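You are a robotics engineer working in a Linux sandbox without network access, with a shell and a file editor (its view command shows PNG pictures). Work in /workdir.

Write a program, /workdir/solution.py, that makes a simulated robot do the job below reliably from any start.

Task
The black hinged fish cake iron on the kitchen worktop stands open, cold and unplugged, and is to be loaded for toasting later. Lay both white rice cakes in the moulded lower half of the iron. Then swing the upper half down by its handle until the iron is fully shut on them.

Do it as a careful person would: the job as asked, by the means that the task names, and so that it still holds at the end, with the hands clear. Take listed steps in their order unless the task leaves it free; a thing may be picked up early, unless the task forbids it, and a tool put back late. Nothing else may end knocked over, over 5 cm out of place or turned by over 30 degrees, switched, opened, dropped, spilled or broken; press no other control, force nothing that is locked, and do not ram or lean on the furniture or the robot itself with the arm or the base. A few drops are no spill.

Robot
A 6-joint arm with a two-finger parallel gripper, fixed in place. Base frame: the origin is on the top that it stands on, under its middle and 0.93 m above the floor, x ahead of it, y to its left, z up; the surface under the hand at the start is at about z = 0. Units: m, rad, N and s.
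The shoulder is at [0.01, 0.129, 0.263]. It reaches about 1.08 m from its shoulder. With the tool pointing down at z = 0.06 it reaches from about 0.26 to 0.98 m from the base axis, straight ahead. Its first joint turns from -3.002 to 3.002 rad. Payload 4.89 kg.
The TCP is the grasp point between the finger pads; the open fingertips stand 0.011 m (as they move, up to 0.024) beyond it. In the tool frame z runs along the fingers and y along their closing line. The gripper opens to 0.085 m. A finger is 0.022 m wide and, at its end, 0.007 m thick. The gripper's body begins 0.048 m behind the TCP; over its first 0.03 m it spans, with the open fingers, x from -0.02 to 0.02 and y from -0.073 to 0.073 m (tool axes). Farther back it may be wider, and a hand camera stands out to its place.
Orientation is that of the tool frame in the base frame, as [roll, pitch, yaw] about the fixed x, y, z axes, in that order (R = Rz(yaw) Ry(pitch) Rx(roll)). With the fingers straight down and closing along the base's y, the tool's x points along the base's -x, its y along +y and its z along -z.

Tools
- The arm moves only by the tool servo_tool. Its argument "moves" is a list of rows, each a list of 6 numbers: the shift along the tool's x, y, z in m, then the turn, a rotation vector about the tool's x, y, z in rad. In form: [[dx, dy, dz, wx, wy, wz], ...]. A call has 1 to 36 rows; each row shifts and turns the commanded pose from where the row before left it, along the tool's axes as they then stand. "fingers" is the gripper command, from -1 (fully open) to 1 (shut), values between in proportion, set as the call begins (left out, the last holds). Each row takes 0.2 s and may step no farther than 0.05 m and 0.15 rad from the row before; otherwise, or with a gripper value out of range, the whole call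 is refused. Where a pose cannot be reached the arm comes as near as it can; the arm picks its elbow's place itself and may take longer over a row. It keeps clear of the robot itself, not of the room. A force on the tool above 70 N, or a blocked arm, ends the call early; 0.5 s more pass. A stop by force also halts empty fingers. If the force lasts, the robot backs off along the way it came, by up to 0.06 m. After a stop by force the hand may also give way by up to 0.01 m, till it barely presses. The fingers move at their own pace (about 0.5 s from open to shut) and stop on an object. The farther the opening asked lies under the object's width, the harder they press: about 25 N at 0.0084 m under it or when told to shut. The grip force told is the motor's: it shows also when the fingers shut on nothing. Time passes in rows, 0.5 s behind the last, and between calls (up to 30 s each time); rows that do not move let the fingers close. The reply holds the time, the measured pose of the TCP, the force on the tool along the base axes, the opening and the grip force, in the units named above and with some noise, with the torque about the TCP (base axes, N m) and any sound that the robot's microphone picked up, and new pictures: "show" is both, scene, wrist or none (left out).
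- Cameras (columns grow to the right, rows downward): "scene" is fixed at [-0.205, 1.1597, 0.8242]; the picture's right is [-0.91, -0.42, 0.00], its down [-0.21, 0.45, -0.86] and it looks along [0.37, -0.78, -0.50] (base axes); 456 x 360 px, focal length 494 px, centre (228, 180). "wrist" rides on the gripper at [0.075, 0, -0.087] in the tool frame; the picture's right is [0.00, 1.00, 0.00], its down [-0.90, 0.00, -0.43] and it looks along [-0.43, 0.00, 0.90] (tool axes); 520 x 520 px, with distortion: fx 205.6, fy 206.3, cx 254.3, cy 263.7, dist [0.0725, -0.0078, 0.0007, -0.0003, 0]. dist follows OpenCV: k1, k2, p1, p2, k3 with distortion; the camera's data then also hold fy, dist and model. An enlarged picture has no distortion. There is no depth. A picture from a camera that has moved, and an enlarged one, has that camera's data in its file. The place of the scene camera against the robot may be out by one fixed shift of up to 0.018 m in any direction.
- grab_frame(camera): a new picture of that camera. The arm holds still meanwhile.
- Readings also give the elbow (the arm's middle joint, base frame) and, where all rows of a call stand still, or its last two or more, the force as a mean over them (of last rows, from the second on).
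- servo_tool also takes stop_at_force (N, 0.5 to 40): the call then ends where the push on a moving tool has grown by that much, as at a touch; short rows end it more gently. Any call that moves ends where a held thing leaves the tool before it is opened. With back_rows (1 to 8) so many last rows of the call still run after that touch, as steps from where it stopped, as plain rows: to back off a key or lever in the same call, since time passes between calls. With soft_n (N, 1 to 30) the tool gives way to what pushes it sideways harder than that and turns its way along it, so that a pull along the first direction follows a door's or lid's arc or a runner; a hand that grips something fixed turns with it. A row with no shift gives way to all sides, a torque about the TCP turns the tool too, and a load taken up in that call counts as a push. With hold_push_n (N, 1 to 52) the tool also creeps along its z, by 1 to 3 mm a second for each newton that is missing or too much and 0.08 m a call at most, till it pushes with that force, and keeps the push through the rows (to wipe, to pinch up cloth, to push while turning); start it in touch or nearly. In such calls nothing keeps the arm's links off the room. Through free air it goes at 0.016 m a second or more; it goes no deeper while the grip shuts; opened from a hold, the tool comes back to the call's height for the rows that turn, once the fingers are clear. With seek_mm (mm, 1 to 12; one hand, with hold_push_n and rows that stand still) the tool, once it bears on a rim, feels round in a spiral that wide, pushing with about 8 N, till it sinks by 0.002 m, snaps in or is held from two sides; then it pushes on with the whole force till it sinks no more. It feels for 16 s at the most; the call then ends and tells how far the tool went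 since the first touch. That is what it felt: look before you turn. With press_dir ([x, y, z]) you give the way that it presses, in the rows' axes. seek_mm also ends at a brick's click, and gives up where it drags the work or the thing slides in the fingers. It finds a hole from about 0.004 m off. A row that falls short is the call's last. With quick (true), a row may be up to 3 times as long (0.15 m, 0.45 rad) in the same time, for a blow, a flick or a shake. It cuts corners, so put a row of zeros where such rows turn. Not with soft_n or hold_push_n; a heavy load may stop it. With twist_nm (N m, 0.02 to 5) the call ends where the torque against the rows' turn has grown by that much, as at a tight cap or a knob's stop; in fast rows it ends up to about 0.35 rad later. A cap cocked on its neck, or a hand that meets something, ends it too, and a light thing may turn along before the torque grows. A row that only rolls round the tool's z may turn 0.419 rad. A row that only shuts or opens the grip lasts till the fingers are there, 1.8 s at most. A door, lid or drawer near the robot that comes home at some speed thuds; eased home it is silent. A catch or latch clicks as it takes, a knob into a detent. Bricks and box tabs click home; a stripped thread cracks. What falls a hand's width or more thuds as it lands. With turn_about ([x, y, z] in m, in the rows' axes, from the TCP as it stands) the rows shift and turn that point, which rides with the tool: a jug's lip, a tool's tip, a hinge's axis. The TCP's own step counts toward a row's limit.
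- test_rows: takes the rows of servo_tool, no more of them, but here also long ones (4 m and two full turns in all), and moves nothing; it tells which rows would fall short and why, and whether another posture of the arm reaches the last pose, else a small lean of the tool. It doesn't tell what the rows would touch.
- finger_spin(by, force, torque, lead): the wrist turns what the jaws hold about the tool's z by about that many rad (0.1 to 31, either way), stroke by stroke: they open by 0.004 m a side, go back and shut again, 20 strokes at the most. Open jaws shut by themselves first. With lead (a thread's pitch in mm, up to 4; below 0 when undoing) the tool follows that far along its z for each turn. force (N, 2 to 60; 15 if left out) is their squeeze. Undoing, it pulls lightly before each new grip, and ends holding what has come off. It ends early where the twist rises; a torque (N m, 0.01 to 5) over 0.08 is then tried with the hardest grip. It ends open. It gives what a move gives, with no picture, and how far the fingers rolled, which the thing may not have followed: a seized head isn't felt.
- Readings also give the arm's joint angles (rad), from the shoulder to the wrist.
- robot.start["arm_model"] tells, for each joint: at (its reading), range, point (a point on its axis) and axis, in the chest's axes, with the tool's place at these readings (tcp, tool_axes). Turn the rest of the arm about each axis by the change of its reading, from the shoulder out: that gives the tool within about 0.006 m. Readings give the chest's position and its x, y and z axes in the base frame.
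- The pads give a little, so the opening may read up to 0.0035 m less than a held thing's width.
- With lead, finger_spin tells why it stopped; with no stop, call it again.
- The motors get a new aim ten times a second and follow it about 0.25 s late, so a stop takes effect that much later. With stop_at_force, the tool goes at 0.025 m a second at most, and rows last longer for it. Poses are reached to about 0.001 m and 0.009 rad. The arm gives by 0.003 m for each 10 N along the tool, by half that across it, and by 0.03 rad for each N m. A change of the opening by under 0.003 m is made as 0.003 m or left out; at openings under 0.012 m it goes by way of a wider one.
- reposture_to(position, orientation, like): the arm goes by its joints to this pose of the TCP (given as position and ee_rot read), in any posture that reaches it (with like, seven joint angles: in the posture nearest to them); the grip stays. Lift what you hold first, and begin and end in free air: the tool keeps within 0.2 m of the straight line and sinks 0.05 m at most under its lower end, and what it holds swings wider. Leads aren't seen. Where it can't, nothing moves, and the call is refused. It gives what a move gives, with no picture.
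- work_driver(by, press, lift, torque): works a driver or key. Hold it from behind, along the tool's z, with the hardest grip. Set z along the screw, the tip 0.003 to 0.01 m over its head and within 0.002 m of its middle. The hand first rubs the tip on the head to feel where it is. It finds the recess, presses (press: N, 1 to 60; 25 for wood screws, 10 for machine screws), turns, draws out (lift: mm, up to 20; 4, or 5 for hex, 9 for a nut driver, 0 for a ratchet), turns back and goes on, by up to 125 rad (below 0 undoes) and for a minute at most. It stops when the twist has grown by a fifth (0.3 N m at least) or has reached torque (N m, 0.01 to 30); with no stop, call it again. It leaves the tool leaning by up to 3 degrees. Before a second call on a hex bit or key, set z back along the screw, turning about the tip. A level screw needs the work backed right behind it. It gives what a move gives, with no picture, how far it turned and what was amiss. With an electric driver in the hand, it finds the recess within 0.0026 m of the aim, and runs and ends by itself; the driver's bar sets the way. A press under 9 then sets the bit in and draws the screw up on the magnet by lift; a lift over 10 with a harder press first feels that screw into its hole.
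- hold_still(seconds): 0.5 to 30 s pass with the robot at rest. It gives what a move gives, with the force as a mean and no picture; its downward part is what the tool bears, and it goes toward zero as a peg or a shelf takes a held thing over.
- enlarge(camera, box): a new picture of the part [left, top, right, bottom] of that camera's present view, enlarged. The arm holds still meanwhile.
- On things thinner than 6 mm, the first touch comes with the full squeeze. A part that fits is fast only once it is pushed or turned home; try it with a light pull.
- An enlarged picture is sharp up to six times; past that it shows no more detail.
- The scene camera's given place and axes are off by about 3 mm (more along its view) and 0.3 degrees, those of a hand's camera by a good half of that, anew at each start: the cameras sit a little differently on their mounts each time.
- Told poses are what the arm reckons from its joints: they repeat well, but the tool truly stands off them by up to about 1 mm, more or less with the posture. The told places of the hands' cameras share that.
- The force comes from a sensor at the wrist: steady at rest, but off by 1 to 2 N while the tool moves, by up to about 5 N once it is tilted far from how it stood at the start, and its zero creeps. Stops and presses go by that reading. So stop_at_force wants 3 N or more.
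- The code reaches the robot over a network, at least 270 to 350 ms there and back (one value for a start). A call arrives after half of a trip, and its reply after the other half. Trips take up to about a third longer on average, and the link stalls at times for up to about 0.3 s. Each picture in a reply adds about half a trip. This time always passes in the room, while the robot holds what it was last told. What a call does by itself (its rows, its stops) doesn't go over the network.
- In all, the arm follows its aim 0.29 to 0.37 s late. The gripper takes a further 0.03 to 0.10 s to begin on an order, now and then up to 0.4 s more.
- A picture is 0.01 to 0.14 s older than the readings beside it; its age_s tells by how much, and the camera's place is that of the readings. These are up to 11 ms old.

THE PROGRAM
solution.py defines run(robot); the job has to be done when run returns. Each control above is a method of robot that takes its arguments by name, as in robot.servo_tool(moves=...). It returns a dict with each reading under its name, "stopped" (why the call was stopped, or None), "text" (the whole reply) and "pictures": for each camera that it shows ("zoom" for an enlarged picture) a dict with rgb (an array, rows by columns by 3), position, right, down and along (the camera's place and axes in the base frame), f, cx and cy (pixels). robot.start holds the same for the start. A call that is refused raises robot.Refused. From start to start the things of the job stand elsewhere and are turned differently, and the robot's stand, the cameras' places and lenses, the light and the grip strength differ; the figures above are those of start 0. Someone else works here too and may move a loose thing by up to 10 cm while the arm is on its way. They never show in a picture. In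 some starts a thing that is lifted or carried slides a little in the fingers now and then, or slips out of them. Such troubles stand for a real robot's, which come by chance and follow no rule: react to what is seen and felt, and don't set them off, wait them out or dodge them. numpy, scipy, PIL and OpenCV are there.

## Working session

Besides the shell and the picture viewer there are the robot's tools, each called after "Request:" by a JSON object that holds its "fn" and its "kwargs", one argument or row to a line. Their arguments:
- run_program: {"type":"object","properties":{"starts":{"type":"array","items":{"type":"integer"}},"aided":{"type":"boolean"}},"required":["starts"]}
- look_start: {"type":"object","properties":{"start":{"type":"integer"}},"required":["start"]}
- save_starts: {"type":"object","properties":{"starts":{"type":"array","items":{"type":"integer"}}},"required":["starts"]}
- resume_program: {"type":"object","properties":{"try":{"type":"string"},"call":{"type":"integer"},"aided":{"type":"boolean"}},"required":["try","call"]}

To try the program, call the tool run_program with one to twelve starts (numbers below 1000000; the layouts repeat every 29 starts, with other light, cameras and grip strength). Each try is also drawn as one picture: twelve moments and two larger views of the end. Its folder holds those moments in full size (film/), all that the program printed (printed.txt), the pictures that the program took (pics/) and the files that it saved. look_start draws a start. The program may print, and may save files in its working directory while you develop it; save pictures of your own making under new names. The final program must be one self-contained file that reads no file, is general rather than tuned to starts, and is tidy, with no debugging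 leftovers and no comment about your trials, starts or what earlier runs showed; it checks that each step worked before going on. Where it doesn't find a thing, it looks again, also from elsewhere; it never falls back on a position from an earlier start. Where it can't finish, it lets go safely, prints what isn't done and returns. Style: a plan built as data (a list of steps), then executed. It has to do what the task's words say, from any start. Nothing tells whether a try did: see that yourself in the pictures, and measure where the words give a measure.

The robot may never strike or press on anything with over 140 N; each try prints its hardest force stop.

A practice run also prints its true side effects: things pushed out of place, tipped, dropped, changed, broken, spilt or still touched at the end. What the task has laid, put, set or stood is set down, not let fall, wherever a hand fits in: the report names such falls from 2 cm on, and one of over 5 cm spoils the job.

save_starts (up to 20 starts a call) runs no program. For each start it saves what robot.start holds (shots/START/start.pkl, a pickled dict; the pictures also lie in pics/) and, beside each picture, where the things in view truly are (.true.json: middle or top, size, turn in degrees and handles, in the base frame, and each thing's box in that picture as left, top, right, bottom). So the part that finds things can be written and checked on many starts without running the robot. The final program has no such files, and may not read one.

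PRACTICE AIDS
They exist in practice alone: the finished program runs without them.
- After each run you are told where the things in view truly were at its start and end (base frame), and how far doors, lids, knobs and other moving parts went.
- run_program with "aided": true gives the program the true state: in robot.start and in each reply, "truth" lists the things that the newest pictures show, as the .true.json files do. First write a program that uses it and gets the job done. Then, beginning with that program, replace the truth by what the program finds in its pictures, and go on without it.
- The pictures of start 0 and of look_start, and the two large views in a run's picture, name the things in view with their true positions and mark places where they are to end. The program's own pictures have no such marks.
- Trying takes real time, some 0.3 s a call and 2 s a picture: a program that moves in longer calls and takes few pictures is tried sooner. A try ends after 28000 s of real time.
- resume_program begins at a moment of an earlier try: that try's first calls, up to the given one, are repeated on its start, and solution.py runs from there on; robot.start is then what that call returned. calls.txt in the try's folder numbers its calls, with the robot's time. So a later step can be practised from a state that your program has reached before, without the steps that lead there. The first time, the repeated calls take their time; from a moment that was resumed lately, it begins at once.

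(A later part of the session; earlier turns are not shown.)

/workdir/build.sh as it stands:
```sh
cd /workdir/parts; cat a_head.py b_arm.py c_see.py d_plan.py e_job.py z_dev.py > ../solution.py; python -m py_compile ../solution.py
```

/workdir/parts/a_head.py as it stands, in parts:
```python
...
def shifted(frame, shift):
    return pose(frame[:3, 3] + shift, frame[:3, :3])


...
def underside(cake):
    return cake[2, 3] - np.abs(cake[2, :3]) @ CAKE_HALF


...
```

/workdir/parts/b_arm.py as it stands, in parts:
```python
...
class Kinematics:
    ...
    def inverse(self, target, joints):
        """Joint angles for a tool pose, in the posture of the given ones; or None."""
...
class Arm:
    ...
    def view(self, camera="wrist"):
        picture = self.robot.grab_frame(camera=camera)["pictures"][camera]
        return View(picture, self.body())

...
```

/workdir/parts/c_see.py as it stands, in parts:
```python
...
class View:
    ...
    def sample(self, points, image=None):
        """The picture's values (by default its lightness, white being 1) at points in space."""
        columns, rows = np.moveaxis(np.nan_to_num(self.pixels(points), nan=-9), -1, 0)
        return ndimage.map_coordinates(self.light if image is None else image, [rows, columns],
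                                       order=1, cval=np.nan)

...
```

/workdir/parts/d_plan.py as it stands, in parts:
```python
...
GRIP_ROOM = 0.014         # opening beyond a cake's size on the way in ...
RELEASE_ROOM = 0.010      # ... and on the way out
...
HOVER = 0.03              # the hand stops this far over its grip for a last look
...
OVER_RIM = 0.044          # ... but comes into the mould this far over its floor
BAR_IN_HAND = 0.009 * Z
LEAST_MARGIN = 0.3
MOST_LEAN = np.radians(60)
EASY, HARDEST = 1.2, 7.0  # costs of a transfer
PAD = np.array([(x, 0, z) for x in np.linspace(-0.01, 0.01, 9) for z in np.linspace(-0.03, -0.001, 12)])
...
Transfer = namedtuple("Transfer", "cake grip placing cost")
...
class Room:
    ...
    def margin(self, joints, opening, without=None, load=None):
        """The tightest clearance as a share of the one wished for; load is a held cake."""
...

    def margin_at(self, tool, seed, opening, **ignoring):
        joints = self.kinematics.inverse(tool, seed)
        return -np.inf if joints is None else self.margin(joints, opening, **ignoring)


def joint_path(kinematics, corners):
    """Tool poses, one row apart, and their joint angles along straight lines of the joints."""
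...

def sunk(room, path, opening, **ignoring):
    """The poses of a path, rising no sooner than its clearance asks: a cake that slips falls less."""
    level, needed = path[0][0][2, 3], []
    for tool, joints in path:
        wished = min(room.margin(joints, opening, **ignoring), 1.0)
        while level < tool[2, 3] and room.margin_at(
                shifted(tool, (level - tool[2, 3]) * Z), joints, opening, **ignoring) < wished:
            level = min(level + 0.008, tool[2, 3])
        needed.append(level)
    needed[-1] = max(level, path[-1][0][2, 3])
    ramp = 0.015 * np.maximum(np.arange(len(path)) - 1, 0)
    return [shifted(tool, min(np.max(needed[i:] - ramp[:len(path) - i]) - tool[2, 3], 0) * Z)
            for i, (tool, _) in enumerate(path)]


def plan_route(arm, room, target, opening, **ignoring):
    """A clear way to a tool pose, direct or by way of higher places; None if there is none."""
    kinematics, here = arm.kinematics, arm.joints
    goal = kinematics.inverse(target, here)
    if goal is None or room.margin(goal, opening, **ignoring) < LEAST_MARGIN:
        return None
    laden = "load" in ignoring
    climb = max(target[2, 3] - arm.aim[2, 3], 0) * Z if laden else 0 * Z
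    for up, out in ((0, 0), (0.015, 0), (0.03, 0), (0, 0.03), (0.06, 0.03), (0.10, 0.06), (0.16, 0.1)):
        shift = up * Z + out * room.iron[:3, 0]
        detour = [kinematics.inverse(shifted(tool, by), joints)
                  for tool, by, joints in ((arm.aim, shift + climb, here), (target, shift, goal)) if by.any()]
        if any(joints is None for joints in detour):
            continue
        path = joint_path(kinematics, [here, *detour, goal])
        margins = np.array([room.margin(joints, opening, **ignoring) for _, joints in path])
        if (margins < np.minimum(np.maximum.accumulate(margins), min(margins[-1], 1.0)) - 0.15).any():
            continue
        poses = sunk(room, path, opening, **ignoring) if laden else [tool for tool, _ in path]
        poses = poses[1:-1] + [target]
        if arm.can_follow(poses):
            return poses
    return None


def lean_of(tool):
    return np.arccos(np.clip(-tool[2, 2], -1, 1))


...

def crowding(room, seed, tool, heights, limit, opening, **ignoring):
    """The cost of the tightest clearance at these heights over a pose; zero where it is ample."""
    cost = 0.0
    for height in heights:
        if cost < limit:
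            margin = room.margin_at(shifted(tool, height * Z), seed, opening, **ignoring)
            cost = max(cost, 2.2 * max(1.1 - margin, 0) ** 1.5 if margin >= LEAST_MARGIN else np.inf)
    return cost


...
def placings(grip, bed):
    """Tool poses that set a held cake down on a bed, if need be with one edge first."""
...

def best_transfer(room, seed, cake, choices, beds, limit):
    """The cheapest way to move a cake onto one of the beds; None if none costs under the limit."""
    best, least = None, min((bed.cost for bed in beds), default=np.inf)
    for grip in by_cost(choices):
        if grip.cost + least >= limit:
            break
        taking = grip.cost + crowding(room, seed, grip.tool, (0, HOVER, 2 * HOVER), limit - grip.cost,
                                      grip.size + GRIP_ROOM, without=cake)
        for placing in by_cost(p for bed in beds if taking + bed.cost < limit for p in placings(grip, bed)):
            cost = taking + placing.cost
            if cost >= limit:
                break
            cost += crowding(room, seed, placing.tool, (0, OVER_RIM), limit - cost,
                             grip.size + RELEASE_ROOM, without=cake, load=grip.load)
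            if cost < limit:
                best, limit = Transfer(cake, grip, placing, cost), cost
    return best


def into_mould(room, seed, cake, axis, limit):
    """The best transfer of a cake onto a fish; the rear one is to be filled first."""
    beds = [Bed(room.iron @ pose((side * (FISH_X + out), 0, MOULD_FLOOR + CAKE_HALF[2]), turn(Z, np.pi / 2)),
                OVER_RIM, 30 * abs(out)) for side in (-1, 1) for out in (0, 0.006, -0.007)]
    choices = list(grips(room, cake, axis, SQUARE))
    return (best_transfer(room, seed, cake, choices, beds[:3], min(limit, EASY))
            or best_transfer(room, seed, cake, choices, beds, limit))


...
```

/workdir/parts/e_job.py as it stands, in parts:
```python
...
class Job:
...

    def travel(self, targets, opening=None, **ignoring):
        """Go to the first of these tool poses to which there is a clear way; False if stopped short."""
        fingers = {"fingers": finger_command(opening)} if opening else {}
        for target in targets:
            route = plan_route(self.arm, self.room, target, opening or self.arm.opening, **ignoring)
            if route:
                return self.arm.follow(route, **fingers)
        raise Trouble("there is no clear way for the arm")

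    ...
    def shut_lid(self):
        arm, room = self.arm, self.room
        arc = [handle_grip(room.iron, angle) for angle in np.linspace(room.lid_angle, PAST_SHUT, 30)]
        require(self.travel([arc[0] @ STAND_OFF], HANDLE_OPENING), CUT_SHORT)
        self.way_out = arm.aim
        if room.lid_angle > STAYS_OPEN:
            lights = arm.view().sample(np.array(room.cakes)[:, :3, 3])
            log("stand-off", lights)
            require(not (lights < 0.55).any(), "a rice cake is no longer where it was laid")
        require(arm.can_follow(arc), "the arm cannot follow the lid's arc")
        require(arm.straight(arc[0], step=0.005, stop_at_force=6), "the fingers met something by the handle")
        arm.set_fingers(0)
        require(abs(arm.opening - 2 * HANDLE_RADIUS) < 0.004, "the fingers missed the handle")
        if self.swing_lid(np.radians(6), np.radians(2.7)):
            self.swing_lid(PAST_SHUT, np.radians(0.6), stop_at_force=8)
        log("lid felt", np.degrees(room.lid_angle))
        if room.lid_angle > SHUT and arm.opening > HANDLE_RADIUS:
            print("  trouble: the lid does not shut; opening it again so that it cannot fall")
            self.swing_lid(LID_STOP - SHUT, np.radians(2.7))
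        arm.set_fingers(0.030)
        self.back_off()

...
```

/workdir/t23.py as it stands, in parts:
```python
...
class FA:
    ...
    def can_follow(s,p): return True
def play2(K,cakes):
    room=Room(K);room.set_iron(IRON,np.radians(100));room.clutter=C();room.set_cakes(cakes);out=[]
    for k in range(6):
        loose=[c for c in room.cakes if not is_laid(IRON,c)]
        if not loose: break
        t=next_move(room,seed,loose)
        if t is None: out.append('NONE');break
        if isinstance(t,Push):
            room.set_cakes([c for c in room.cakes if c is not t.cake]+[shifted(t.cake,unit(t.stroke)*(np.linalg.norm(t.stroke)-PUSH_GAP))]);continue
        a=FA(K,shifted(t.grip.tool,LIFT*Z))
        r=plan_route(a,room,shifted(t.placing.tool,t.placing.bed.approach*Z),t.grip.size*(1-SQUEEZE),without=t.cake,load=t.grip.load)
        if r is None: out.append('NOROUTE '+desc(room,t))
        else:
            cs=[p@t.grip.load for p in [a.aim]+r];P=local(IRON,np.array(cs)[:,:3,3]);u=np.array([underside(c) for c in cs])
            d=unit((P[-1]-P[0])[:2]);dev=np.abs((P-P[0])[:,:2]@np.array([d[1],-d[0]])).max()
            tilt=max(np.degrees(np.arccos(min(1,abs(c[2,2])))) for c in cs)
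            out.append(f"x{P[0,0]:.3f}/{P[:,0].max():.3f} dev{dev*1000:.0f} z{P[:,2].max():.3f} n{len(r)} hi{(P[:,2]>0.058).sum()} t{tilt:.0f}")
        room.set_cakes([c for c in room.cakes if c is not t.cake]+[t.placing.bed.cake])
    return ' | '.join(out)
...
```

```bash
cd /workdir && python - <<'E'
p='/workdir/parts/d_plan.py';s=open(p).read()
old=s[s.index("def sunk("):s.index("def plan_route(")]
new='''def sunk(room, path, opening, without, load):
    """The poses of a path, rising no sooner than its clearance asks: a cake that slips falls less."""
    heights = np.array([underside(tool @ load) for tool, _ in path])
    level, needed = heights[0], []
    for (tool, joints), height in zip(path, heights):
        wished = min(room.margin(joints, opening, without, load), 1.0)
        while level < height and room.margin_at(shifted(tool, (level - height) * Z), joints,
                                                opening, without, load) < wished:
            level = min(level + 0.008, height)
        needed.append(level)
    needed[-1] = max(level, heights[-1])
    ramp = 0.015 * np.maximum(np.arange(len(path)) - 1, 0)
    ramped = [np.max(needed[i:] - ramp[:len(path) - i]) for i in range(len(path))]
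    lowest = min(heights[0], heights[-1])
    return [shifted(tool, (max(min(level, height), lowest) - height) * Z)
            for (tool, _), height, level in zip(path, heights, ramped)]


'''
s=s.replace(old,new)
old=s[s.index("def plan_route("):s.index("def lean_of(")]
new='''def plan_route(arm, room, target, opening, without=None, load=None):
    """A clear way to a tool pose, direct or by way of higher places; None if there is none."""
    kinematics, here = arm.kinematics, arm.joints
    goal = kinematics.inverse(target, here)
    if goal is None or room.margin(goal, opening, without, load) < LEAST_MARGIN:
        return None
    climb = 0 * Z if load is None else max(target[2, 3] - arm.aim[2, 3], 0) * Z
    for up, out in DETOURS:
        shift = up * Z + out * room.iron[:3, 0]
        detour = [kinematics.inverse(shifted(tool, by), joints) for tool, by, joints
                  in ((arm.aim, shift + climb, here), (target, shift, goal)) if by.any()]
        if any(joints is None for joints in detour):
            continue
        path = joint_path(kinematics, [here, *detour, goal])
        margins = np.array([room.margin(joints, opening, without, load) for _, joints in path])
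        if (margins < np.minimum(np.maximum.accumulate(margins), min(margins[-1], 1.0)) - 0.15).any():
            continue
        poses = [tool for tool, _ in path] if load is None else sunk(room, path, opening, without, load)
        poses = poses[1:-1] + [target]
        if arm.can_follow(poses):
            return poses
    return None


'''
s=s.replace(old,new)
s=s.replace('''    def margin_at(self, tool, seed, opening, **ignoring):
        joints = self.kinematics.inverse(tool, seed)
        return -np.inf if joints is None else self.margin(joints, opening, **ignoring)''','''    def margin_at(self, tool, seed, opening, without=None, load=None):
        joints = self.kinematics.inverse(tool, seed)
        return -np.inf if joints is None else self.margin(joints, opening, without, load)''')
s=s.replace("def crowding(room, seed, tool, heights, limit, opening, **ignoring):","def crowding(room, seed, tool, heights, limit, opening, without=None, load=None):").replace("margin = room.margin_at(shifted(tool, height * Z), seed, opening, **ignoring)","margin = room.margin_at(shifted(tool, height * Z), seed, opening, without, load)")
s=s.replace("LEAST_MARGIN = 0.3\n","LEAST_MARGIN = 0.3\nDETOURS = [(0, 0), (0.015, 0), (0.03, 0), (0, 0.03), (0.06, 0.03), (0.10, 0.06), (0.16, 0.1)]    # up, out\n")
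old=s[s.index("def best_transfer("):s.index("def into_mould(")]
new='''def best_transfer(room, seed, cake, choices, beds, limit):
    """The cheapest way to move a cake onto one of the beds; None if none costs under the limit."""
    best, least = None, min((bed.cost for bed in beds), default=np.inf)
    for grip in by_cost(choices):
        if grip.cost + least >= limit:
            break
        before = room.kinematics.inverse(grip.tool, seed)
        if before is None:
            continue
        taking = grip.cost + crowding(room, before, grip.tool, (0, HOVER, 2 * HOVER),
                                      limit - grip.cost, grip.size + GRIP_ROOM, cake)
        in_reach = [bed for bed in beds if taking + bed.cost < limit]
        for placing in by_cost(placing for bed in in_reach for placing in placings(grip, bed)):
            if taking + placing.cost >= limit:
                break
            after = room.kinematics.inverse(placing.tool, before)
            if after is None:
                continue
            cost = taking + placing.cost + 0.025 * np.abs(after - before).max() ** 2
            cost += crowding(room, after, placing.tool, (0, OVER_RIM), limit - cost,
                             grip.size + RELEASE_ROOM, cake, grip.load)
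            if cost < limit:
                best, limit = Transfer(cake, grip, placing, cost), cost
    return best


'''
s=s.replace(old,new)
open(p,'w').write(s)
p='/workdir/parts/e_job.py';s=open(p).read()
s=s.replace("def travel(self, targets, opening=None, **ignoring):","def travel(self, targets, opening=None, without=None, load=None):").replace("opening or self.arm.opening, **ignoring)","opening or self.arm.opening, without, load)")
s=s.replace("lights = arm.view().sample(np.array(room.cakes)[:, :3, 3])","lights = arm.view().sample(np.array(room.cakes)[:, :3, 3] - 0.01 * room.iron[:3, 0])")
open(p,'w').write(s)
s=open('/workdir/t23.py').read()
s=s.replace('''out.append(f"x{P[0,0]:.3f}/{P[:,0].max():.3f} dev{dev*1000:.0f} z{P[:,2].max():.3f} n{len(r)} hi{(P[:,2]>0.058).sum()} t{tilt:.0f}")''','''out.append(f"{'LW'[int(t.grip.size<.05)]} c{t.cost:.1f} u{u.min()*1000:.0f}/{u.max()*1000:.0f} n{len(r)} hi{(P[:,2]>0.058).sum()} t{tilt:.0f}")''')
open('/workdir/t23.py','w').write(s)
E
time python t23.py
```

```text
0 L c0.5 u14/82 n12 hi10 t3 | L c1.2 u14/82 n12 hi9 t10
1 W c0.9 u14/14 n8 hi0 t1 | L c0.5 u14/82 n10 hi9 t1 | W c0.9 u14/14 n3 hi0 t0 | L c0.6 u14/82 n11 hi8 t1
2 L c0.5 u14/82 n13 hi9 t2 | W c0.8 u14/14 n10 hi0 t3 | L c0.1 u14/82 n11 hi8 t0
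3 L c0.5 u14/82 n13 hi10 t4 | L c0.9 u14/82 n16 hi12 t3
4 L c0.5 u14/82 n11 hi8 t1 | L c0.0 u14/82 n15 hi8 t0
5 L c0.5 u14/82 n15 hi9 t1 | L c0.3 u14/82 n18 hi13 t4
6 L c0.5 u14/82 n14 hi9 t0 | W c1.8 u12/14 n15 hi0 t9 | L c0.1 u14/82 n11 hi8 t0
7 L c0.5 u14/82 n14 hi9 t0 | W c0.2 u14/14 n4 hi0 t0 | L c0.1 u14/82 n11 hi9 t0
8 L c0.5 u14/82 n17 hi14 t6 | L c0.2 u14/82 n15 hi9 t2
9 L c0.5 u14/82 n17 hi10 t6 | L c0.8 u14/82 n19 hi16 t6
10 L c0.5 u14/82 n11 hi9 t1 | W c0.5 u14/14 n3 hi0 t0 | L c0.1 u14/82 n11 hi9 t0
11 L c0.5 u14/82 n15 hi12 t5 | W c0.6 u14/14 n2 hi0 t0 | L c0.1 u14/82 n11 hi9 t0
12 L c0.5 u14/82 n12 hi10 t3 | W c0.8 u14/14 n9 hi0 t2 | L c0.1 u14/82 n11 hi9 t0
13 L c0.5 u14/82 n11 hi9 t0 | L c0.0 u14/82 n12 hi9 t1
14 L c0.5 u14/82 n11 hi9 t2 | L c0.2 u14/82 n19 hi10 t2
15 L c0.8 u14/82 n12 hi9 t0 | L c0.8 u14/82 n11 hi9 t0
16 L c0.5 u14/82 n19 hi12 t9 | L c0.0 u14/82 n15 hi9 t0
17 L c0.5 u14/82 n20 hi17 t9 | W c0.2 u14/14 n4 hi0 t0 | L c0.2 u14/82 n17 hi12 t4
18 L c0.5 u14/82 n17 hi11 t7 | L c0.5 u14/82 n11 hi9 t0
19 L c0.5 u14/82 n12 hi9 t3 | L c0.1 u14/82 n16 hi12 t1
20 L c0.5 u14/82 n17 hi9 t4 | W c1.4 u12/14 n8 hi0 t7 | L c0.0 u14/82 n11 hi8 t0
21 L c0.5 u14/82 n14 hi9 t1 | W c0.5 u14/14 n6 hi0 t1 | L c0.0 u14/82 n11 hi8 t0
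22 L c0.5 u14/82 n16 hi9 t0 | W c0.3 u14/14 n5 hi0 t1 | L c0.0 u14/82 n11 hi8 t0
23 L c0.5 u14/82 n15 hi9 t4 | W c0.2 u14/14 n2 hi0 t0 | L c0.0 u14/82 n11 hi9 t0
24 L c0.5 u14/82 n14 hi9 t2 | W c0.3 u14/14 n3 hi0 t0 | L c0.0 u14/82 n11 hi8 t0
25 L c0.5 u14/82 n14 hi9 t0 | L c1.1 u14/82 n11 hi9 t0
26 L c0.5 u14/82 n12 hi9 t3 | L c0.0 u14/82 n12 hi9 t1
27 L c0.5 u14/82 n19 hi11 t8 | W c0.2 u14/14 n2 hi0 t0 | L c0.0 u14/82 n11 hi9 t0
28 L c0.5 u14/82 n10 hi8 t0 | L c0.1 u14/82 n17 hi12 t2
real	1m42.817s
user	1m42.829s
sys	0m0.100s
```

```bash
cd /workdir && sh build.sh
```

```text
(no output)
```

Request:
{"fn": "run_program", "kwargs": {
  "starts": [58,59,60,68,71,72,73,74,75,76],
  "aided": true
}}

```text
start 58: the program ran to its end; ended at 120 s after 61 calls; force stops 0; side effects: none; picture: runs/020_start58/film.png
truly, at the start (base frame, m): rice cake middle [0.332, 0.457, 0.008], turned 180.0 degrees; fish cake iron top [0.247, 0.29, 0.038], turned -135.0 degrees; rice cake middle [0.416, 0.384, 0.008], turned 41.0 degrees; fish cake iron lid middle [0.333, 0.205, 0.168], turned to 100.0 degrees (shut 0.0, open 100.0); kettle lid middle [0.504, 0.306, 0.174], turned -135.0 degrees; electric kettle middle [0.5, 0.302, 0.092], turned -135.0 degrees; fish cake iron middle [0.24, 0.297, 0.035], turned -135.0 degrees; fish cake iron bake button middle [0.129, 0.323, 0.042], slid to -0.0 (shut 0.0, open 0.003); kettle base cord middle [0.516, 0.418, 0.008]; electric kettle switch middle [0.556, 0.358, 0.029], turned to 0.1 degrees (shut 0.0, open 18.0); fish cake iron cord middle [0.4, 0.215, 0.03]; kettle base middle [0.504, 0.306, 0.006], turned -135.0 degrees
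truly, at the end (base frame, m): rice cake middle [0.273, 0.266, 0.046], turned -135.0 degrees; fish cake iron top [0.247, 0.29, 0.038], turned -135.0 degrees; rice cake middle [0.226, 0.313, 0.046], turned 45.0 degrees; fish cake iron lid middle [0.244, 0.294, 0.078], turned to -0.0 degrees (shut 0.0, open 100.0); fish cake iron bake button middle [0.129, 0.323, 0.042], slid to -0.0 (shut 0.0, open 0.003); fish cake iron middle [0.24, 0.297, 0.035], turned -135.0 degrees; fish cake iron cord middle [0.4, 0.215, 0.03]; kettle lid middle [0.504, 0.306, 0.174], turned -135.0 degrees; electric kettle middle [0.5, 0.302, 0.092], turned -135.0 degrees; toaster oven door middle [0.364, 0.05, 0.123], turned to -0.0 degrees (shut 0.0, open 88.0); fish cake iron plug middle [0.445, 0.177, 0.015], turned -135.0 degrees; kettle base middle [0.504, 0.306, 0.006], turned -135.0 degrees; kettle base cord middle [0.516, 0.418, 0.008]; electric kettle switch middle [0.556, 0.358, 0.029], turned to 0.1 degrees (shut 0.0, open 18.0); toaster oven heat dial middle [0.228, -0.074, 0.16], turned to 0.0 degrees (shut 0.0, open 210.0); toaster oven timer dial middle [0.228, -0.074, 0.08], turned to 0.0 degrees (shut 0.0, open 270.0)
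truly, parts that move: fish cake iron lid turns from 0 (shut) to 100 (open) degrees: 100 at the start, -0 to 100 on the way, -0 at the end; fish cake iron bake button slides from 0 (shut) to 3 (open) mm: -0 at the start, -0 to -0 on the way, -0 at the end; electric kettle switch turns from 0 (shut) to 18 (open) degrees: 0.1 at the start, 0.1 to 0.1 on the way, 0.1 at the end; toaster oven door turns from 0 (shut) to 88 (open) degrees: -0 at the start, -0 to -0 on the way, -0 at the end; toaster oven heat dial turns from 0 (shut) to 210 (open) degrees: 0 at the start, 0 to 0 on the way, 0 at the end; toaster oven timer dial turns from 0 (shut) to 270 (open) degrees: 0 at the start, 0 to 0 on the way, 0 at the end; toaster oven crumb tray slides from 0 (shut) to 150 (open) mm: 0 at the start, 0 to 0 on the way, 0 at the end
done: find the iron and the rice cakes
done: lay the first rice cake in the mould
done: lay the second rice cake in the mould
done: swing the lid shut by its handle and take the hand clear

start 59: the program ran to its end; ended at 195 s after 95 calls; force stops 0; side effects: none; picture: runs/020_start59/film.png
truly, at the start (base frame, m): rice cake middle [0.304, 0.445, 0.008], turned -135.0 degrees; fish cake iron top [0.247, 0.29, 0.038], turned -135.0 degrees; rice cake middle [0.39, 0.404, 0.008], turned -95.0 degrees; fish cake iron lid middle [0.333, 0.205, 0.168], turned to 100.0 degrees (shut 0.0, open 100.0)
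truly, at the end (base frame, m): rice cake middle [0.268, 0.265, 0.046], turned -135.0 degrees; fish cake iron top [0.247, 0.29, 0.038], turned -135.0 degrees; rice cake middle [0.218, 0.318, 0.046], turned -135.0 degrees; fish cake iron lid middle [0.244, 0.294, 0.078], turned to -0.0 degrees (shut 0.0, open 100.0); fish cake iron bake button middle [0.129, 0.323, 0.042], slid to -0.0 (shut 0.0, open 0.003); fish cake iron middle [0.24, 0.297, 0.035], turned -135.0 degrees; fish cake iron cord middle [0.4, 0.215, 0.03]; kettle lid middle [0.504, 0.306, 0.174], turned -135.0 degrees; toaster oven door middle [0.364, 0.05, 0.123], turned to -0.0 degrees (shut 0.0, open 88.0); electric kettle middle [0.5, 0.302, 0.092], turned -135.0 degrees; fish cake iron plug middle [0.445, 0.177, 0.015], turned -135.0 degrees; kettle base middle [0.504, 0.306, 0.006], turned -135.0 degrees; kettle base cord middle [0.516, 0.418, 0.008]; electric kettle switch middle [0.556, 0.358, 0.029], turned to 0.1 degrees (shut 0.0, open 18.0); toaster oven heat dial middle [0.228, -0.074, 0.16], turned to 0.0 degrees (shut 0.0, open 210.0); toaster oven timer dial middle [0.228, -0.074, 0.08], turned to 0.0 degrees (shut 0.0, open 270.0)
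truly, parts that move: fish cake iron lid turns from 0 (shut) to 100 (open) degrees: 100 at the start, -0 to 100 on the way, -0 at the end; fish cake iron bake button slides from 0 (shut) to 3 (open) mm: -0 at the start, -0 to -0 on the way, -0 at the end; toaster oven door turns from 0 (shut) to 88 (open) degrees: -0 at the start, -0 to -0 on the way, -0 at the end; electric kettle switch turns from 0 (shut) to 18 (open) degrees: 0.1 at the start, 0.1 to 0.1 on the way, 0.1 at the end; toaster oven heat dial turns from 0 (shut) to 210 (open) degrees: 0 at the start, 0 to 0 on the way, 0 at the end; toaster oven timer dial turns from 0 (shut) to 270 (open) degrees: 0 at the start, 0 to 0 on the way, 0 at the end; toaster oven crumb tray slides from 0 (shut) to 150 (open) mm: 0 at the start, 0 to 0 on the way, 0 at the end
done: find the iron and the rice cakes
  trouble: the rice cake is no longer where it was seen
done: lay the first rice cake in the mould
done: lay the second rice cake in the mould
done: swing the lid shut by its handle and take the hand clear

start 60: the program ran to its end; ended at 174 s after 82 calls; force stops 0; side effects: none; picture: runs/020_start60/film.png
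truly, at the start (base frame, m): rice cake middle [0.317, 0.509, 0.008], turned 12.0 degrees; fish cake iron top [0.247, 0.29, 0.038], turned -135.0 degrees; rice cake middle [0.415, 0.407, 0.008], turned -58.0 degrees; fish cake iron lid middle [0.333, 0.205, 0.168], turned to 100.0 degrees (shut 0.0, open 100.0); left wall cupboard door middle [0.467, 0.171, 0.76], turned to 0.0 degrees (shut 0.0, open 92.0)
truly, at the end (base frame, m): rice cake middle [0.274, 0.263, 0.046], turned 45.0 degrees; fish cake iron top [0.248, 0.29, 0.038], turned -135.0 degrees; rice cake middle [0.225, 0.312, 0.046], turned -135.0 degrees; fish cake iron lid middle [0.244, 0.294, 0.078], turned to -0.0 degrees (shut 0.0, open 100.0); fish cake iron bake button middle [0.129, 0.323, 0.042], slid to -0.0 (shut 0.0, open 0.003); fish cake iron middle [0.24, 0.297, 0.035], turned -135.0 degrees; fish cake iron cord middle [0.4, 0.215, 0.03]; kettle lid middle [0.504, 0.306, 0.174], turned -135.0 degrees; toaster oven door middle [0.364, 0.05, 0.123], turned to -0.0 degrees (shut 0.0, open 88.0); electric kettle middle [0.5, 0.302, 0.092], turned -135.0 degrees; fish cake iron plug middle [0.445, 0.177, 0.015], turned -135.0 degrees; kettle base middle [0.504, 0.306, 0.006], turned -135.0 degrees; kettle base cord middle [0.516, 0.418, 0.008]; electric kettle switch middle [0.556, 0.358, 0.029], turned to 0.1 degrees (shut 0.0, open 18.0); toaster oven timer dial middle [0.228, -0.074, 0.08], turned to 0.0 degrees (shut 0.0, open 270.0); toaster oven crumb tray middle [0.427, -0.022, 0.023], slid to 0.0 (shut 0.0, open 0.15)
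truly, parts that move: fish cake iron lid turns from 0 (shut) to 100 (open) degrees: 100 at the start, -0 to 100 on the way, -0 at the end; left wall cupboard door turns from 0 (shut) to 92 (open) degrees: 0 at the start, 0 to 0 on the way, 0 at the end; fish cake iron bake button slides from 0 (shut) to 3 (open) mm: -0 at the start, -0 to -0 on the way, -0 at the end; toaster oven door turns from 0 (shut) to 88 (open) degrees: -0 at the start, -0 to -0 on the way, -0 at the end; electric kettle switch turns from 0 (shut) to 18 (open) degrees: 0.1 at the start, 0.1 to 0.1 on the way, 0.1 at the end; toaster oven heat dial turns from 0 (shut) to 210 (open) degrees: 0 at the start, 0 to 0 on the way, 0 at the end; toaster oven timer dial turns from 0 (shut) to 270 (open) degrees: 0 at the start, 0 to 0 on the way, 0 at the end; toaster oven crumb tray slides from 0 (shut) to 150 (open) mm: 0 at the start, 0 to 0 on the way, 0 at the end
done: find the iron and the rice cakes
done: lay the first rice cake in the mould
done: lay the second rice cake in the mould
done: swing the lid shut by its handle and take the hand clear

start 68: the program ran to its end; ended at 171 s after 80 calls; force stops 0; side effects: none; picture: runs/020_start68/film.png
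truly, at the start (base frame, m): rice cake middle [0.368, 0.401, 0.008], turned -166.0 degrees; fish cake iron top [0.247, 0.29, 0.038], turned -135.0 degrees; rice cake middle [0.306, 0.453, 0.008], turned 28.0 degrees; fish cake iron lid middle [0.333, 0.205, 0.168], turned to 100.0 degrees (shut 0.0, open 100.0); fish cake iron bake button middle [0.129, 0.323, 0.042], slid to -0.0 (shut 0.0, open 0.003); fish cake iron middle [0.24, 0.297, 0.035], turned -135.0 degrees
truly, at the end (base frame, m): rice cake middle [0.272, 0.261, 0.046], turned -135.0 degrees; fish cake iron top [0.247, 0.29, 0.038], turned -135.0 degrees; rice cake middle [0.228, 0.305, 0.046], turned 45.0 degrees; fish cake iron lid middle [0.243, 0.294, 0.078], turned to -0.0 degrees (shut 0.0, open 100.0); fish cake iron bake button middle [0.129, 0.323, 0.042], slid to -0.0 (shut 0.0, open 0.003); fish cake iron middle [0.24, 0.297, 0.035], turned -135.0 degrees; fish cake iron cord middle [0.4, 0.215, 0.03]; kettle lid middle [0.504, 0.306, 0.174], turned -135.0 degrees; toaster oven door middle [0.364, 0.05, 0.123], turned to -0.0 degrees (shut 0.0, open 88.0); electric kettle middle [0.5, 0.302, 0.092], turned -135.0 degrees; fish cake iron plug middle [0.445, 0.177, 0.015], turned -135.0 degrees; kettle base middle [0.504, 0.306, 0.006], turned -135.0 degrees; kettle base cord middle [0.516, 0.418, 0.008]; electric kettle switch middle [0.556, 0.358, 0.029], turned to 0.1 degrees (shut 0.0, open 18.0); toaster oven heat dial middle [0.228, -0.074, 0.16], turned to 0.0 degrees (shut 0.0, open 210.0); toaster oven timer dial middle [0.228, -0.074, 0.08], turned to 0.0 degrees (shut 0.0, open 270.0)
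truly, parts that move: fish cake iron lid turns from 0 (shut) to 100 (open) degrees: 100 at the start, -0 to 100 on the way, -0 at the end; fish cake iron bake button slides from 0 (shut) to 3 (open) mm: -0 at the start, -0 to -0 on the way, -0 at the end; toaster oven door turns from 0 (shut) to 88 (open) degrees: -0 at the start, -0 to -0 on the way, -0 at the end; electric kettle switch turns from 0 (shut) to 18 (open) degrees: 0.1 at the start, 0.1 to 0.1 on the way, 0.1 at the end; toaster oven heat dial turns from 0 (shut) to 210 (open) degrees: 0 at the start, 0 to 0 on the way, 0 at the end; toaster oven timer dial turns from 0 (shut) to 270 (open) degrees: 0 at the start, 0 to 0 on the way, 0 at the end; toaster oven crumb tray slides from 0 (shut) to 150 (open) mm: 0 at the start, 0 to 0 on the way, 0 at the end
done: find the iron and the rice cakes
done: lay the first rice cake in the mould
done: lay the second rice cake in the mould
done: swing the lid shut by its handle and take the hand clear

start 71: the program ran to its end; ended at 126 s after 61 calls; force stops 0; side effects: none; picture: runs/020_start71/film.png
truly, at the start (base frame, m): rice cake middle [0.371, 0.433, 0.008], turned 37.0 degrees; fish cake iron top [0.247, 0.29, 0.038], turned -135.0 degrees; rice cake middle [0.318, 0.503, 0.008], turned 4.0 degrees; fish cake iron lid middle [0.333, 0.205, 0.168], turned to 100.0 degrees (shut 0.0, open 100.0); kettle lid middle [0.504, 0.306, 0.174], turned -135.0 degrees; toaster oven door middle [0.364, 0.05, 0.123], turned to -0.0 degrees (shut 0.0, open 88.0); fish cake iron middle [0.24, 0.297, 0.035], turned -135.0 degrees; electric kettle middle [0.5, 0.302, 0.092], turned -135.0 degrees; fish cake iron bake button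 middle [0.129, 0.323, 0.042], slid to -0.0 (shut 0.0, open 0.003); toaster oven heat dial middle [0.228, -0.074, 0.16], turned to 0.0 degrees (shut 0.0, open 210.0); kettle base middle [0.504, 0.306, 0.006], turned -135.0 degrees; electric kettle switch middle [0.556, 0.358, 0.029], turned to 0.1 degrees (shut 0.0, open 18.0); kettle base cord middle [0.516, 0.418, 0.008]
truly, at the end (base frame, m): rice cake middle [0.271, 0.266, 0.046], turned 46.0 degrees; fish cake iron top [0.247, 0.29, 0.038], turned -135.0 degrees; rice cake middle [0.223, 0.314, 0.046], turned 45.0 degrees; fish cake iron lid middle [0.243, 0.294, 0.078], turned to -0.0 degrees (shut 0.0, open 100.0); fish cake iron bake button middle [0.129, 0.322, 0.042], slid to -0.0 (shut 0.0, open 0.003); fish cake iron middle [0.24, 0.297, 0.035], turned -135.0 degrees; fish cake iron cord middle [0.4, 0.215, 0.03]; kettle lid middle [0.504, 0.306, 0.174], turned -135.0 degrees; toaster oven door middle [0.364, 0.05, 0.123], turned to -0.0 degrees (shut 0.0, open 88.0); electric kettle middle [0.5, 0.302, 0.092], turned -135.0 degrees; fish cake iron plug middle [0.445, 0.177, 0.015], turned -135.0 degrees; kettle base middle [0.504, 0.306, 0.006], turned -135.0 degrees; kettle base cord middle [0.516, 0.418, 0.008]; electric kettle switch middle [0.556, 0.358, 0.029], turned to 0.1 degrees (shut 0.0, open 18.0); toaster oven heat dial middle [0.228, -0.074, 0.16], turned to 0.0 degrees (shut 0.0, open 210.0); toaster oven timer dial middle [0.228, -0.074, 0.08], turned to 0.0 degrees (shut 0.0, open 270.0)
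truly, parts that move: fish cake iron lid turns from 0 (shut) to 100 (open) degrees: 100 at the start, -0 to 100 on the way, -0 at the end; toaster oven door turns from 0 (shut) to 88 (open) degrees: -0 at the start, -0 to -0 on the way, -0 at the end; fish cake iron bake button slides from 0 (shut) to 3 (open) mm: -0 at the start, -0 to -0 on the way, -0 at the end; toaster oven heat dial turns from 0 (shut) to 210 (open) degrees: 0 at the start, 0 to 0 on the way, 0 at the end; electric kettle switch turns from 0 (shut) to 18 (open) degrees: 0.1 at the start, 0.1 to 0.1 on the way, 0.1 at the end; toaster oven timer dial turns from 0 (shut) to 270 (open) degrees: 0 at the start, 0 to 0 on the way, 0 at the end; toaster oven crumb tray slides from 0 (shut) to 150 (open) mm: 0 at the start, 0 to 0 on the way, 0 at the end
done: find the iron and the rice cakes
done: lay the first rice cake in the mould
done: lay the second rice cake in the mould
done: swing the lid shut by its handle and take the hand clear

start 72: the program ran to its end; ended at 126 s after 63 calls; force stops 0; side effects: none; picture: runs/020_start72/film.png
truly, at the start (base frame, m): rice cake middle [0.335, 0.422, 0.008], turned -175.0 degrees; fish cake iron top [0.247, 0.29, 0.038], turned -135.0 degrees; rice cake middle [0.375, 0.549, 0.008], turned -45.0 degrees; fish cake iron lid middle [0.333, 0.205, 0.168], turned to 100.0 degrees (shut 0.0, open 100.0); kettle lid middle [0.504, 0.306, 0.174], turned -135.0 degrees; electric kettle middle [0.5, 0.302, 0.092], turned -135.0 degrees; electric kettle switch middle [0.556, 0.358, 0.029], turned to 0.1 degrees (shut 0.0, open 18.0); kettle base cord middle [0.516, 0.418, 0.008]; left wall cupboard door middle [0.467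, 0.171, 0.76], turned to 0.0 degrees (shut 0.0, open 92.0); kettle base middle [0.504, 0.306, 0.006], turned -135.0 degrees
truly, at the end (base frame, m): rice cake middle [0.275, 0.262, 0.046], turned -135.0 degrees; fish cake iron top [0.247, 0.29, 0.038], turned -135.0 degrees; fish cake iron lid middle [0.244, 0.294, 0.078], turned to -0.0 degrees (shut 0.0, open 100.0); fish cake iron bake button middle [0.129, 0.323, 0.042], slid to -0.0 (shut 0.0, open 0.003); fish cake iron middle [0.24, 0.297, 0.035], turned -135.0 degrees; fish cake iron cord middle [0.4, 0.215, 0.03]; kettle lid middle [0.504, 0.306, 0.174], turned -135.0 degrees; toaster oven door middle [0.364, 0.05, 0.123], turned to -0.0 degrees (shut 0.0, open 88.0); electric kettle middle [0.5, 0.302, 0.092], turned -135.0 degrees; fish cake iron plug middle [0.445, 0.177, 0.015], turned -135.0 degrees; kettle base middle [0.504, 0.306, 0.006], turned -135.0 degrees; kettle base cord middle [0.516, 0.418, 0.008]; electric kettle switch middle [0.556, 0.358, 0.029], turned to 0.1 degrees (shut 0.0, open 18.0); toaster oven heat dial middle [0.228, -0.074, 0.16], turned to 0.0 degrees (shut 0.0, open 210.0); toaster oven timer dial middle [0.228, -0.074, 0.08], turned to 0.0 degrees (shut 0.0, open 270.0); toaster oven crumb tray middle [0.427, -0.022, 0.023], slid to 0.0 (shut 0.0, open 0.15)
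truly, parts that move: fish cake iron lid turns from 0 (shut) to 100 (open) degrees: 100 at the start, -0 to 100 on the way, -0 at the end; electric kettle switch turns from 0 (shut) to 18 (open) degrees: 0.1 at the start, 0.1 to 0.1 on the way, 0.1 at the end; left wall cupboard door turns from 0 (shut) to 92 (open) degrees: 0 at the start, 0 to 0 on the way, 0 at the end; fish cake iron bake button slides from 0 (shut) to 3 (open) mm: -0 at the start, -0 to -0 on the way, -0 at the end; toaster oven door turns from 0 (shut) to 88 (open) degrees: -0 at the start, -0 to -0 on the way, -0 at the end; toaster oven heat dial turns from 0 (shut) to 210 (open) degrees: 0 at the start, 0 to 0 on the way, 0 at the end; toaster oven timer dial turns from 0 (shut) to 270 (open) degrees: 0 at the start, 0 to 0 on the way, 0 at the end; toaster oven crumb tray slides from 0 (shut) to 150 (open) mm: 0 at the start, 0 to 0 on the way, 0 at the end
done: find the iron and the rice cakes
done: lay the first rice cake in the mould
done: lay the second rice cake in the mould
done: swing the lid shut by its handle and take the hand clear

start 73: the program ran to its end; ended at 142 s after 74 calls; force stops 0; side effects: none; picture: runs/020_start73/film.png
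truly, at the start (base frame, m): rice cake middle [0.367, 0.419, 0.008], turned -127.0 degrees; fish cake iron top [0.247, 0.29, 0.038], turned -135.0 degrees; rice cake middle [0.32, 0.481, 0.008], turned 72.0 degrees; fish cake iron lid middle [0.333, 0.205, 0.168], turned to 100.0 degrees (shut 0.0, open 100.0)
truly, at the end (base frame, m): rice cake middle [0.222, 0.311, 0.046], turned -135.0 degrees; fish cake iron top [0.247, 0.29, 0.038], turned -135.0 degrees; rice cake middle [0.267, 0.265, 0.046], turned 45.0 degrees; fish cake iron lid middle [0.244, 0.294, 0.078], turned to -0.0 degrees (shut 0.0, open 100.0); fish cake iron bake button middle [0.129, 0.323, 0.042], slid to -0.0 (shut 0.0, open 0.003); fish cake iron middle [0.24, 0.297, 0.035], turned -135.0 degrees; fish cake iron cord middle [0.4, 0.215, 0.03]; kettle lid middle [0.504, 0.306, 0.174], turned -135.0 degrees; toaster oven door middle [0.364, 0.05, 0.123], turned to -0.0 degrees (shut 0.0, open 88.0); electric kettle middle [0.5, 0.302, 0.092], turned -135.0 degrees; fish cake iron plug middle [0.445, 0.177, 0.015], turned -135.0 degrees; kettle base middle [0.504, 0.306, 0.006], turned -135.0 degrees; kettle base cord middle [0.516, 0.418, 0.008]; electric kettle switch middle [0.556, 0.358, 0.029], turned to 0.1 degrees (shut 0.0, open 18.0); toaster oven heat dial middle [0.228, -0.074, 0.16], turned to 0.0 degrees (shut 0.0, open 210.0); toaster oven timer dial middle [0.228, -0.074, 0.08], turned to 0.0 degrees (shut 0.0, open 270.0)
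truly, parts that move: fish cake iron lid turns from 0 (shut) to 100 (open) degrees: 100 at the start, -0 to 100 on the way, -0 at the end; fish cake iron bake button slides from 0 (shut) to 3 (open) mm: -0 at the start, -0 to -0 on the way, -0 at the end; toaster oven door turns from 0 (shut) to 88 (open) degrees: -0 at the start, -0 to -0 on the way, -0 at the end; electric kettle switch turns from 0 (shut) to 18 (open) degrees: 0.1 at the start, 0.1 to 0.1 on the way, 0.1 at the end; toaster oven heat dial turns from 0 (shut) to 210 (open) degrees: 0 at the start, 0 to 0 on the way, 0 at the end; toaster oven timer dial turns from 0 (shut) to 270 (open) degrees: 0 at the start, 0 to 0 on the way, 0 at the end; toaster oven crumb tray slides from 0 (shut) to 150 (open) mm: 0 at the start, 0 to 0 on the way, 0 at the end
done: find the iron and the rice cakes
done: lay the first rice cake in the mould
  trouble: the rice cake is no longer where it was seen
done: lay the second rice cake in the mould
done: swing the lid shut by its handle and take the hand clear

start 74: the program ran to its end; ended at 125 s after 61 calls; force stops 0; side effects: none; picture: runs/020_start74/film.png
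truly, at the start (base frame, m): rice cake middle [0.317, 0.507, 0.008], turned -46.0 degrees; fish cake iron top [0.247, 0.29, 0.038], turned -135.0 degrees; rice cake middle [0.372, 0.549, 0.008], turned -125.0 degrees; fish cake iron lid middle [0.333, 0.205, 0.168], turned to 100.0 degrees (shut 0.0, open 100.0); kettle lid middle [0.504, 0.306, 0.174], turned -135.0 degrees; toaster oven door middle [0.364, 0.05, 0.123], turned to -0.0 degrees (shut 0.0, open 88.0); fish cake iron middle [0.24, 0.297, 0.035], turned -135.0 degrees; electric kettle middle [0.5, 0.302, 0.092], turned -135.0 degrees; fish cake iron bake button middle [0.129, 0.323, 0.042], slid to -0.0 (shut 0.0, open 0.003); kettle base middle [0.504, 0.306, 0.006], turned -135.0 degrees; electric kettle switch middle [0.556, 0.358, 0.029], turned to 0.1 degrees (shut 0.0, open 18.0); left wall cupboard door middle [0.467, 0.171, 0.76], turned to 0.0 degrees (shut 0.0, open 92.0); kettle base cord middle [0.516, 0.418, 0.008]
truly, at the end (base frame, m): rice cake middle [0.271, 0.265, 0.046], turned 45.0 degrees; fish cake iron top [0.247, 0.29, 0.038], turned -135.0 degrees; rice cake middle [0.223, 0.313, 0.046], turned -135.0 degrees; fish cake iron lid middle [0.244, 0.294, 0.078], turned to -0.0 degrees (shut 0.0, open 100.0); fish cake iron bake button middle [0.129, 0.323, 0.042], slid to -0.0 (shut 0.0, open 0.003); fish cake iron middle [0.24, 0.297, 0.035], turned -135.0 degrees; fish cake iron cord middle [0.4, 0.215, 0.03]; kettle lid middle [0.504, 0.306, 0.174], turned -135.0 degrees; toaster oven door middle [0.364, 0.05, 0.123], turned to -0.0 degrees (shut 0.0, open 88.0); electric kettle middle [0.5, 0.302, 0.092], turned -135.0 degrees; fish cake iron plug middle [0.445,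 0.177, 0.015], turned -135.0 degrees; kettle base middle [0.504, 0.306, 0.006], turned -135.0 degrees; kettle base cord middle [0.516, 0.418, 0.008]; electric kettle switch middle [0.556, 0.358, 0.029], turned to 0.1 degrees (shut 0.0, open 18.0); toaster oven heat dial middle [0.228, -0.074, 0.16], turned to 0.0 degrees (shut 0.0, open 210.0)
truly, parts that move: fish cake iron lid turns from 0 (shut) to 100 (open) degrees: 100 at the start, -0 to 100 on the way, -0 at the end; toaster oven door turns from 0 (shut) to 88 (open) degrees: -0 at the start, -0 to -0 on the way, -0 at the end; fish cake iron bake button slides from 0 (shut) to 3 (open) mm: -0 at the start, -0 to -0 on the way, -0 at the end; electric kettle switch turns from 0 (shut) to 18 (open) degrees: 0.1 at the start, 0.1 to 0.1 on the way, 0.1 at the end; left wall cupboard door turns from 0 (shut) to 92 (open) degrees: 0 at the start, 0 to 0 on the way, 0 at the end; toaster oven timer dial turns from 0 (shut) to 270 (open) degrees: 0 at the start, 0 to 0 on the way, 0 at the end; toaster oven heat dial turns from 0 (shut) to 210 (open) degrees: 0 at the start, 0 to 0 on the way, 0 at the end; toaster oven crumb tray slides from 0 (shut) to 150 (open) mm: 0 at the start, 0 to 0 on the way, 0 at the end
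done: find the iron and the rice cakes
done: lay the first rice cake in the mould
done: lay the second rice cake in the mould
done: swing the lid shut by its handle and take the hand clear

start 75: the program ran to its end; ended at 161 s after 84 calls; force stops 0; side effects: none; picture: runs/020_start75/film.png
truly, at the start (base frame, m): rice cake middle [0.329, 0.409, 0.008], turned 127.0 degrees; fish cake iron top [0.247, 0.29, 0.038], turned -135.0 degrees; rice cake middle [0.381, 0.541, 0.008], turned 138.0 degrees; fish cake iron lid middle [0.333, 0.205, 0.168], turned to 100.0 degrees (shut 0.0, open 100.0); left wall cupboard door middle [0.467, 0.171, 0.76], turned to 0.0 degrees (shut 0.0, open 92.0); kettle lid middle [0.504, 0.306, 0.174], turned -135.0 degrees
truly, at the end (base frame, m): rice cake middle [0.27, 0.266, 0.046], turned -135.0 degrees; fish cake iron top [0.247, 0.29, 0.038], turned -135.0 degrees; rice cake middle [0.223, 0.311, 0.046], turned -135.0 degrees; fish cake iron lid middle [0.243, 0.294, 0.078], turned to -0.0 degrees (shut 0.0, open 100.0); fish cake iron bake button middle [0.129, 0.323, 0.042], slid to -0.0 (shut 0.0, open 0.003); fish cake iron middle [0.24, 0.297, 0.035], turned -135.0 degrees; fish cake iron cord middle [0.4, 0.215, 0.03]; kettle lid middle [0.504, 0.306, 0.174], turned -135.0 degrees; toaster oven door middle [0.364, 0.05, 0.123], turned to -0.0 degrees (shut 0.0, open 88.0); electric kettle middle [0.5, 0.302, 0.092], turned -135.0 degrees; fish cake iron plug middle [0.445, 0.177, 0.015], turned -135.0 degrees; kettle base middle [0.504, 0.306, 0.006], turned -135.0 degrees; kettle base cord middle [0.516, 0.418, 0.008]; electric kettle switch middle [0.556, 0.358, 0.029],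 turned to 0.1 degrees (shut 0.0, open 18.0); toaster oven heat dial middle [0.228, -0.074, 0.16], turned to 0.0 degrees (shut 0.0, open 210.0); toaster oven timer dial middle [0.228, -0.074, 0.08], turned to 0.0 degrees (shut 0.0, open 270.0)
truly, parts that move: fish cake iron lid turns from 0 (shut) to 100 (open) degrees: 100 at the start, -0 to 100 on the way, -0 at the end; left wall cupboard door turns from 0 (shut) to 92 (open) degrees: 0 at the start, 0 to 0 on the way, 0 at the end; fish cake iron bake button slides from 0 (shut) to 3 (open) mm: -0 at the start, -0 to -0 on the way, -0 at the end; toaster oven door turns from 0 (shut) to 88 (open) degrees: -0 at the start, -0 to -0 on the way, -0 at the end; electric kettle switch turns from 0 (shut) to 18 (open) degrees: 0.1 at the start, 0.1 to 0.1 on the way, 0.1 at the end; toaster oven heat dial turns from 0 (shut) to 210 (open) degrees: 0 at the start, 0 to 0 on the way, 0 at the end; toaster oven timer dial turns from 0 (shut) to 270 (open) degrees: 0 at the start, 0 to 0 on the way, 0 at the end; toaster oven crumb tray slides from 0 (shut) to 150 (open) mm: 0 at the start, 0 to 0 on the way, 0 at the end
done: find the iron and the rice cakes
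done: lay the first rice cake in the mould
done: lay the second rice cake in the mould
done: swing the lid shut by its handle and take the hand clear

start 76: the program ran to its end; ended at 142 s after 62 calls; force stops 0; side effects: none; picture: runs/020_start76/film.png
truly, at the start (base frame, m): rice cake middle [0.325, 0.516, 0.008], turned -57.0 degrees; fish cake iron top [0.247, 0.29, 0.038], turned -135.0 degrees; rice cake middle [0.362, 0.427, 0.008], turned -137.0 degrees; fish cake iron lid middle [0.333, 0.205, 0.168], turned to 100.0 degrees (shut 0.0, open 100.0)
truly, at the end (base frame, m): rice cake middle [0.226, 0.307, 0.046], turned -135.0 degrees; fish cake iron top [0.248, 0.289, 0.038], turned -135.0 degrees; rice cake middle [0.273, 0.258, 0.046], turned -135.0 degrees; fish cake iron lid middle [0.244, 0.293, 0.078], turned to -0.0 degrees (shut 0.0, open 100.0); fish cake iron bake button middle [0.13, 0.322, 0.042], slid to -0.0 (shut 0.0, open 0.003); fish cake iron middle [0.241, 0.296, 0.035], turned -135.0 degrees; fish cake iron cord middle [0.4, 0.214, 0.031]; kettle lid middle [0.504, 0.306, 0.174], turned -135.0 degrees; toaster oven door middle [0.364, 0.05, 0.123], turned to -0.0 degrees (shut 0.0, open 88.0); electric kettle middle [0.5, 0.302, 0.092], turned -135.0 degrees; fish cake iron plug middle [0.445, 0.177, 0.015], turned -135.0 degrees; kettle base middle [0.504, 0.306, 0.006], turned -135.0 degrees; kettle base cord middle [0.516, 0.418, 0.008]; electric kettle switch middle [0.556, 0.358, 0.029], turned to 0.1 degrees (shut 0.0, open 18.0); toaster oven heat dial middle [0.228, -0.074, 0.16], turned to 0.0 degrees (shut 0.0, open 210.0); toaster oven timer dial middle [0.228, -0.074, 0.08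], turned to 0.0 degrees (shut 0.0, open 270.0)
truly, parts that move: fish cake iron lid turns from 0 (shut) to 100 (open) degrees: 100 at the start, -0 to 100 on the way, -0 at the end; fish cake iron bake button slides from 0 (shut) to 3 (open) mm: -0 at the start, -0 to -0 on the way, -0 at the end; toaster oven door turns from 0 (shut) to 88 (open) degrees: -0 at the start, -0 to -0 on the way, -0 at the end; electric kettle switch turns from 0 (shut) to 18 (open) degrees: 0.1 at the start, 0.1 to 0.1 on the way, 0.1 at the end; toaster oven heat dial turns from 0 (shut) to 210 (open) degrees: 0 at the start, 0 to 0 on the way, 0 at the end; toaster oven timer dial turns from 0 (shut) to 270 (open) degrees: 0 at the start, 0 to 0 on the way, 0 at the end; toaster oven crumb tray slides from 0 (shut) to 150 (open) mm: 0 at the start, 0 to 0 on the way, 0 at the end
done: find the iron and the rice cakes
done: lay the first rice cake in the mould
done: lay the second rice cake in the mould
done: swing the lid shut by its handle and take the hand clear
```

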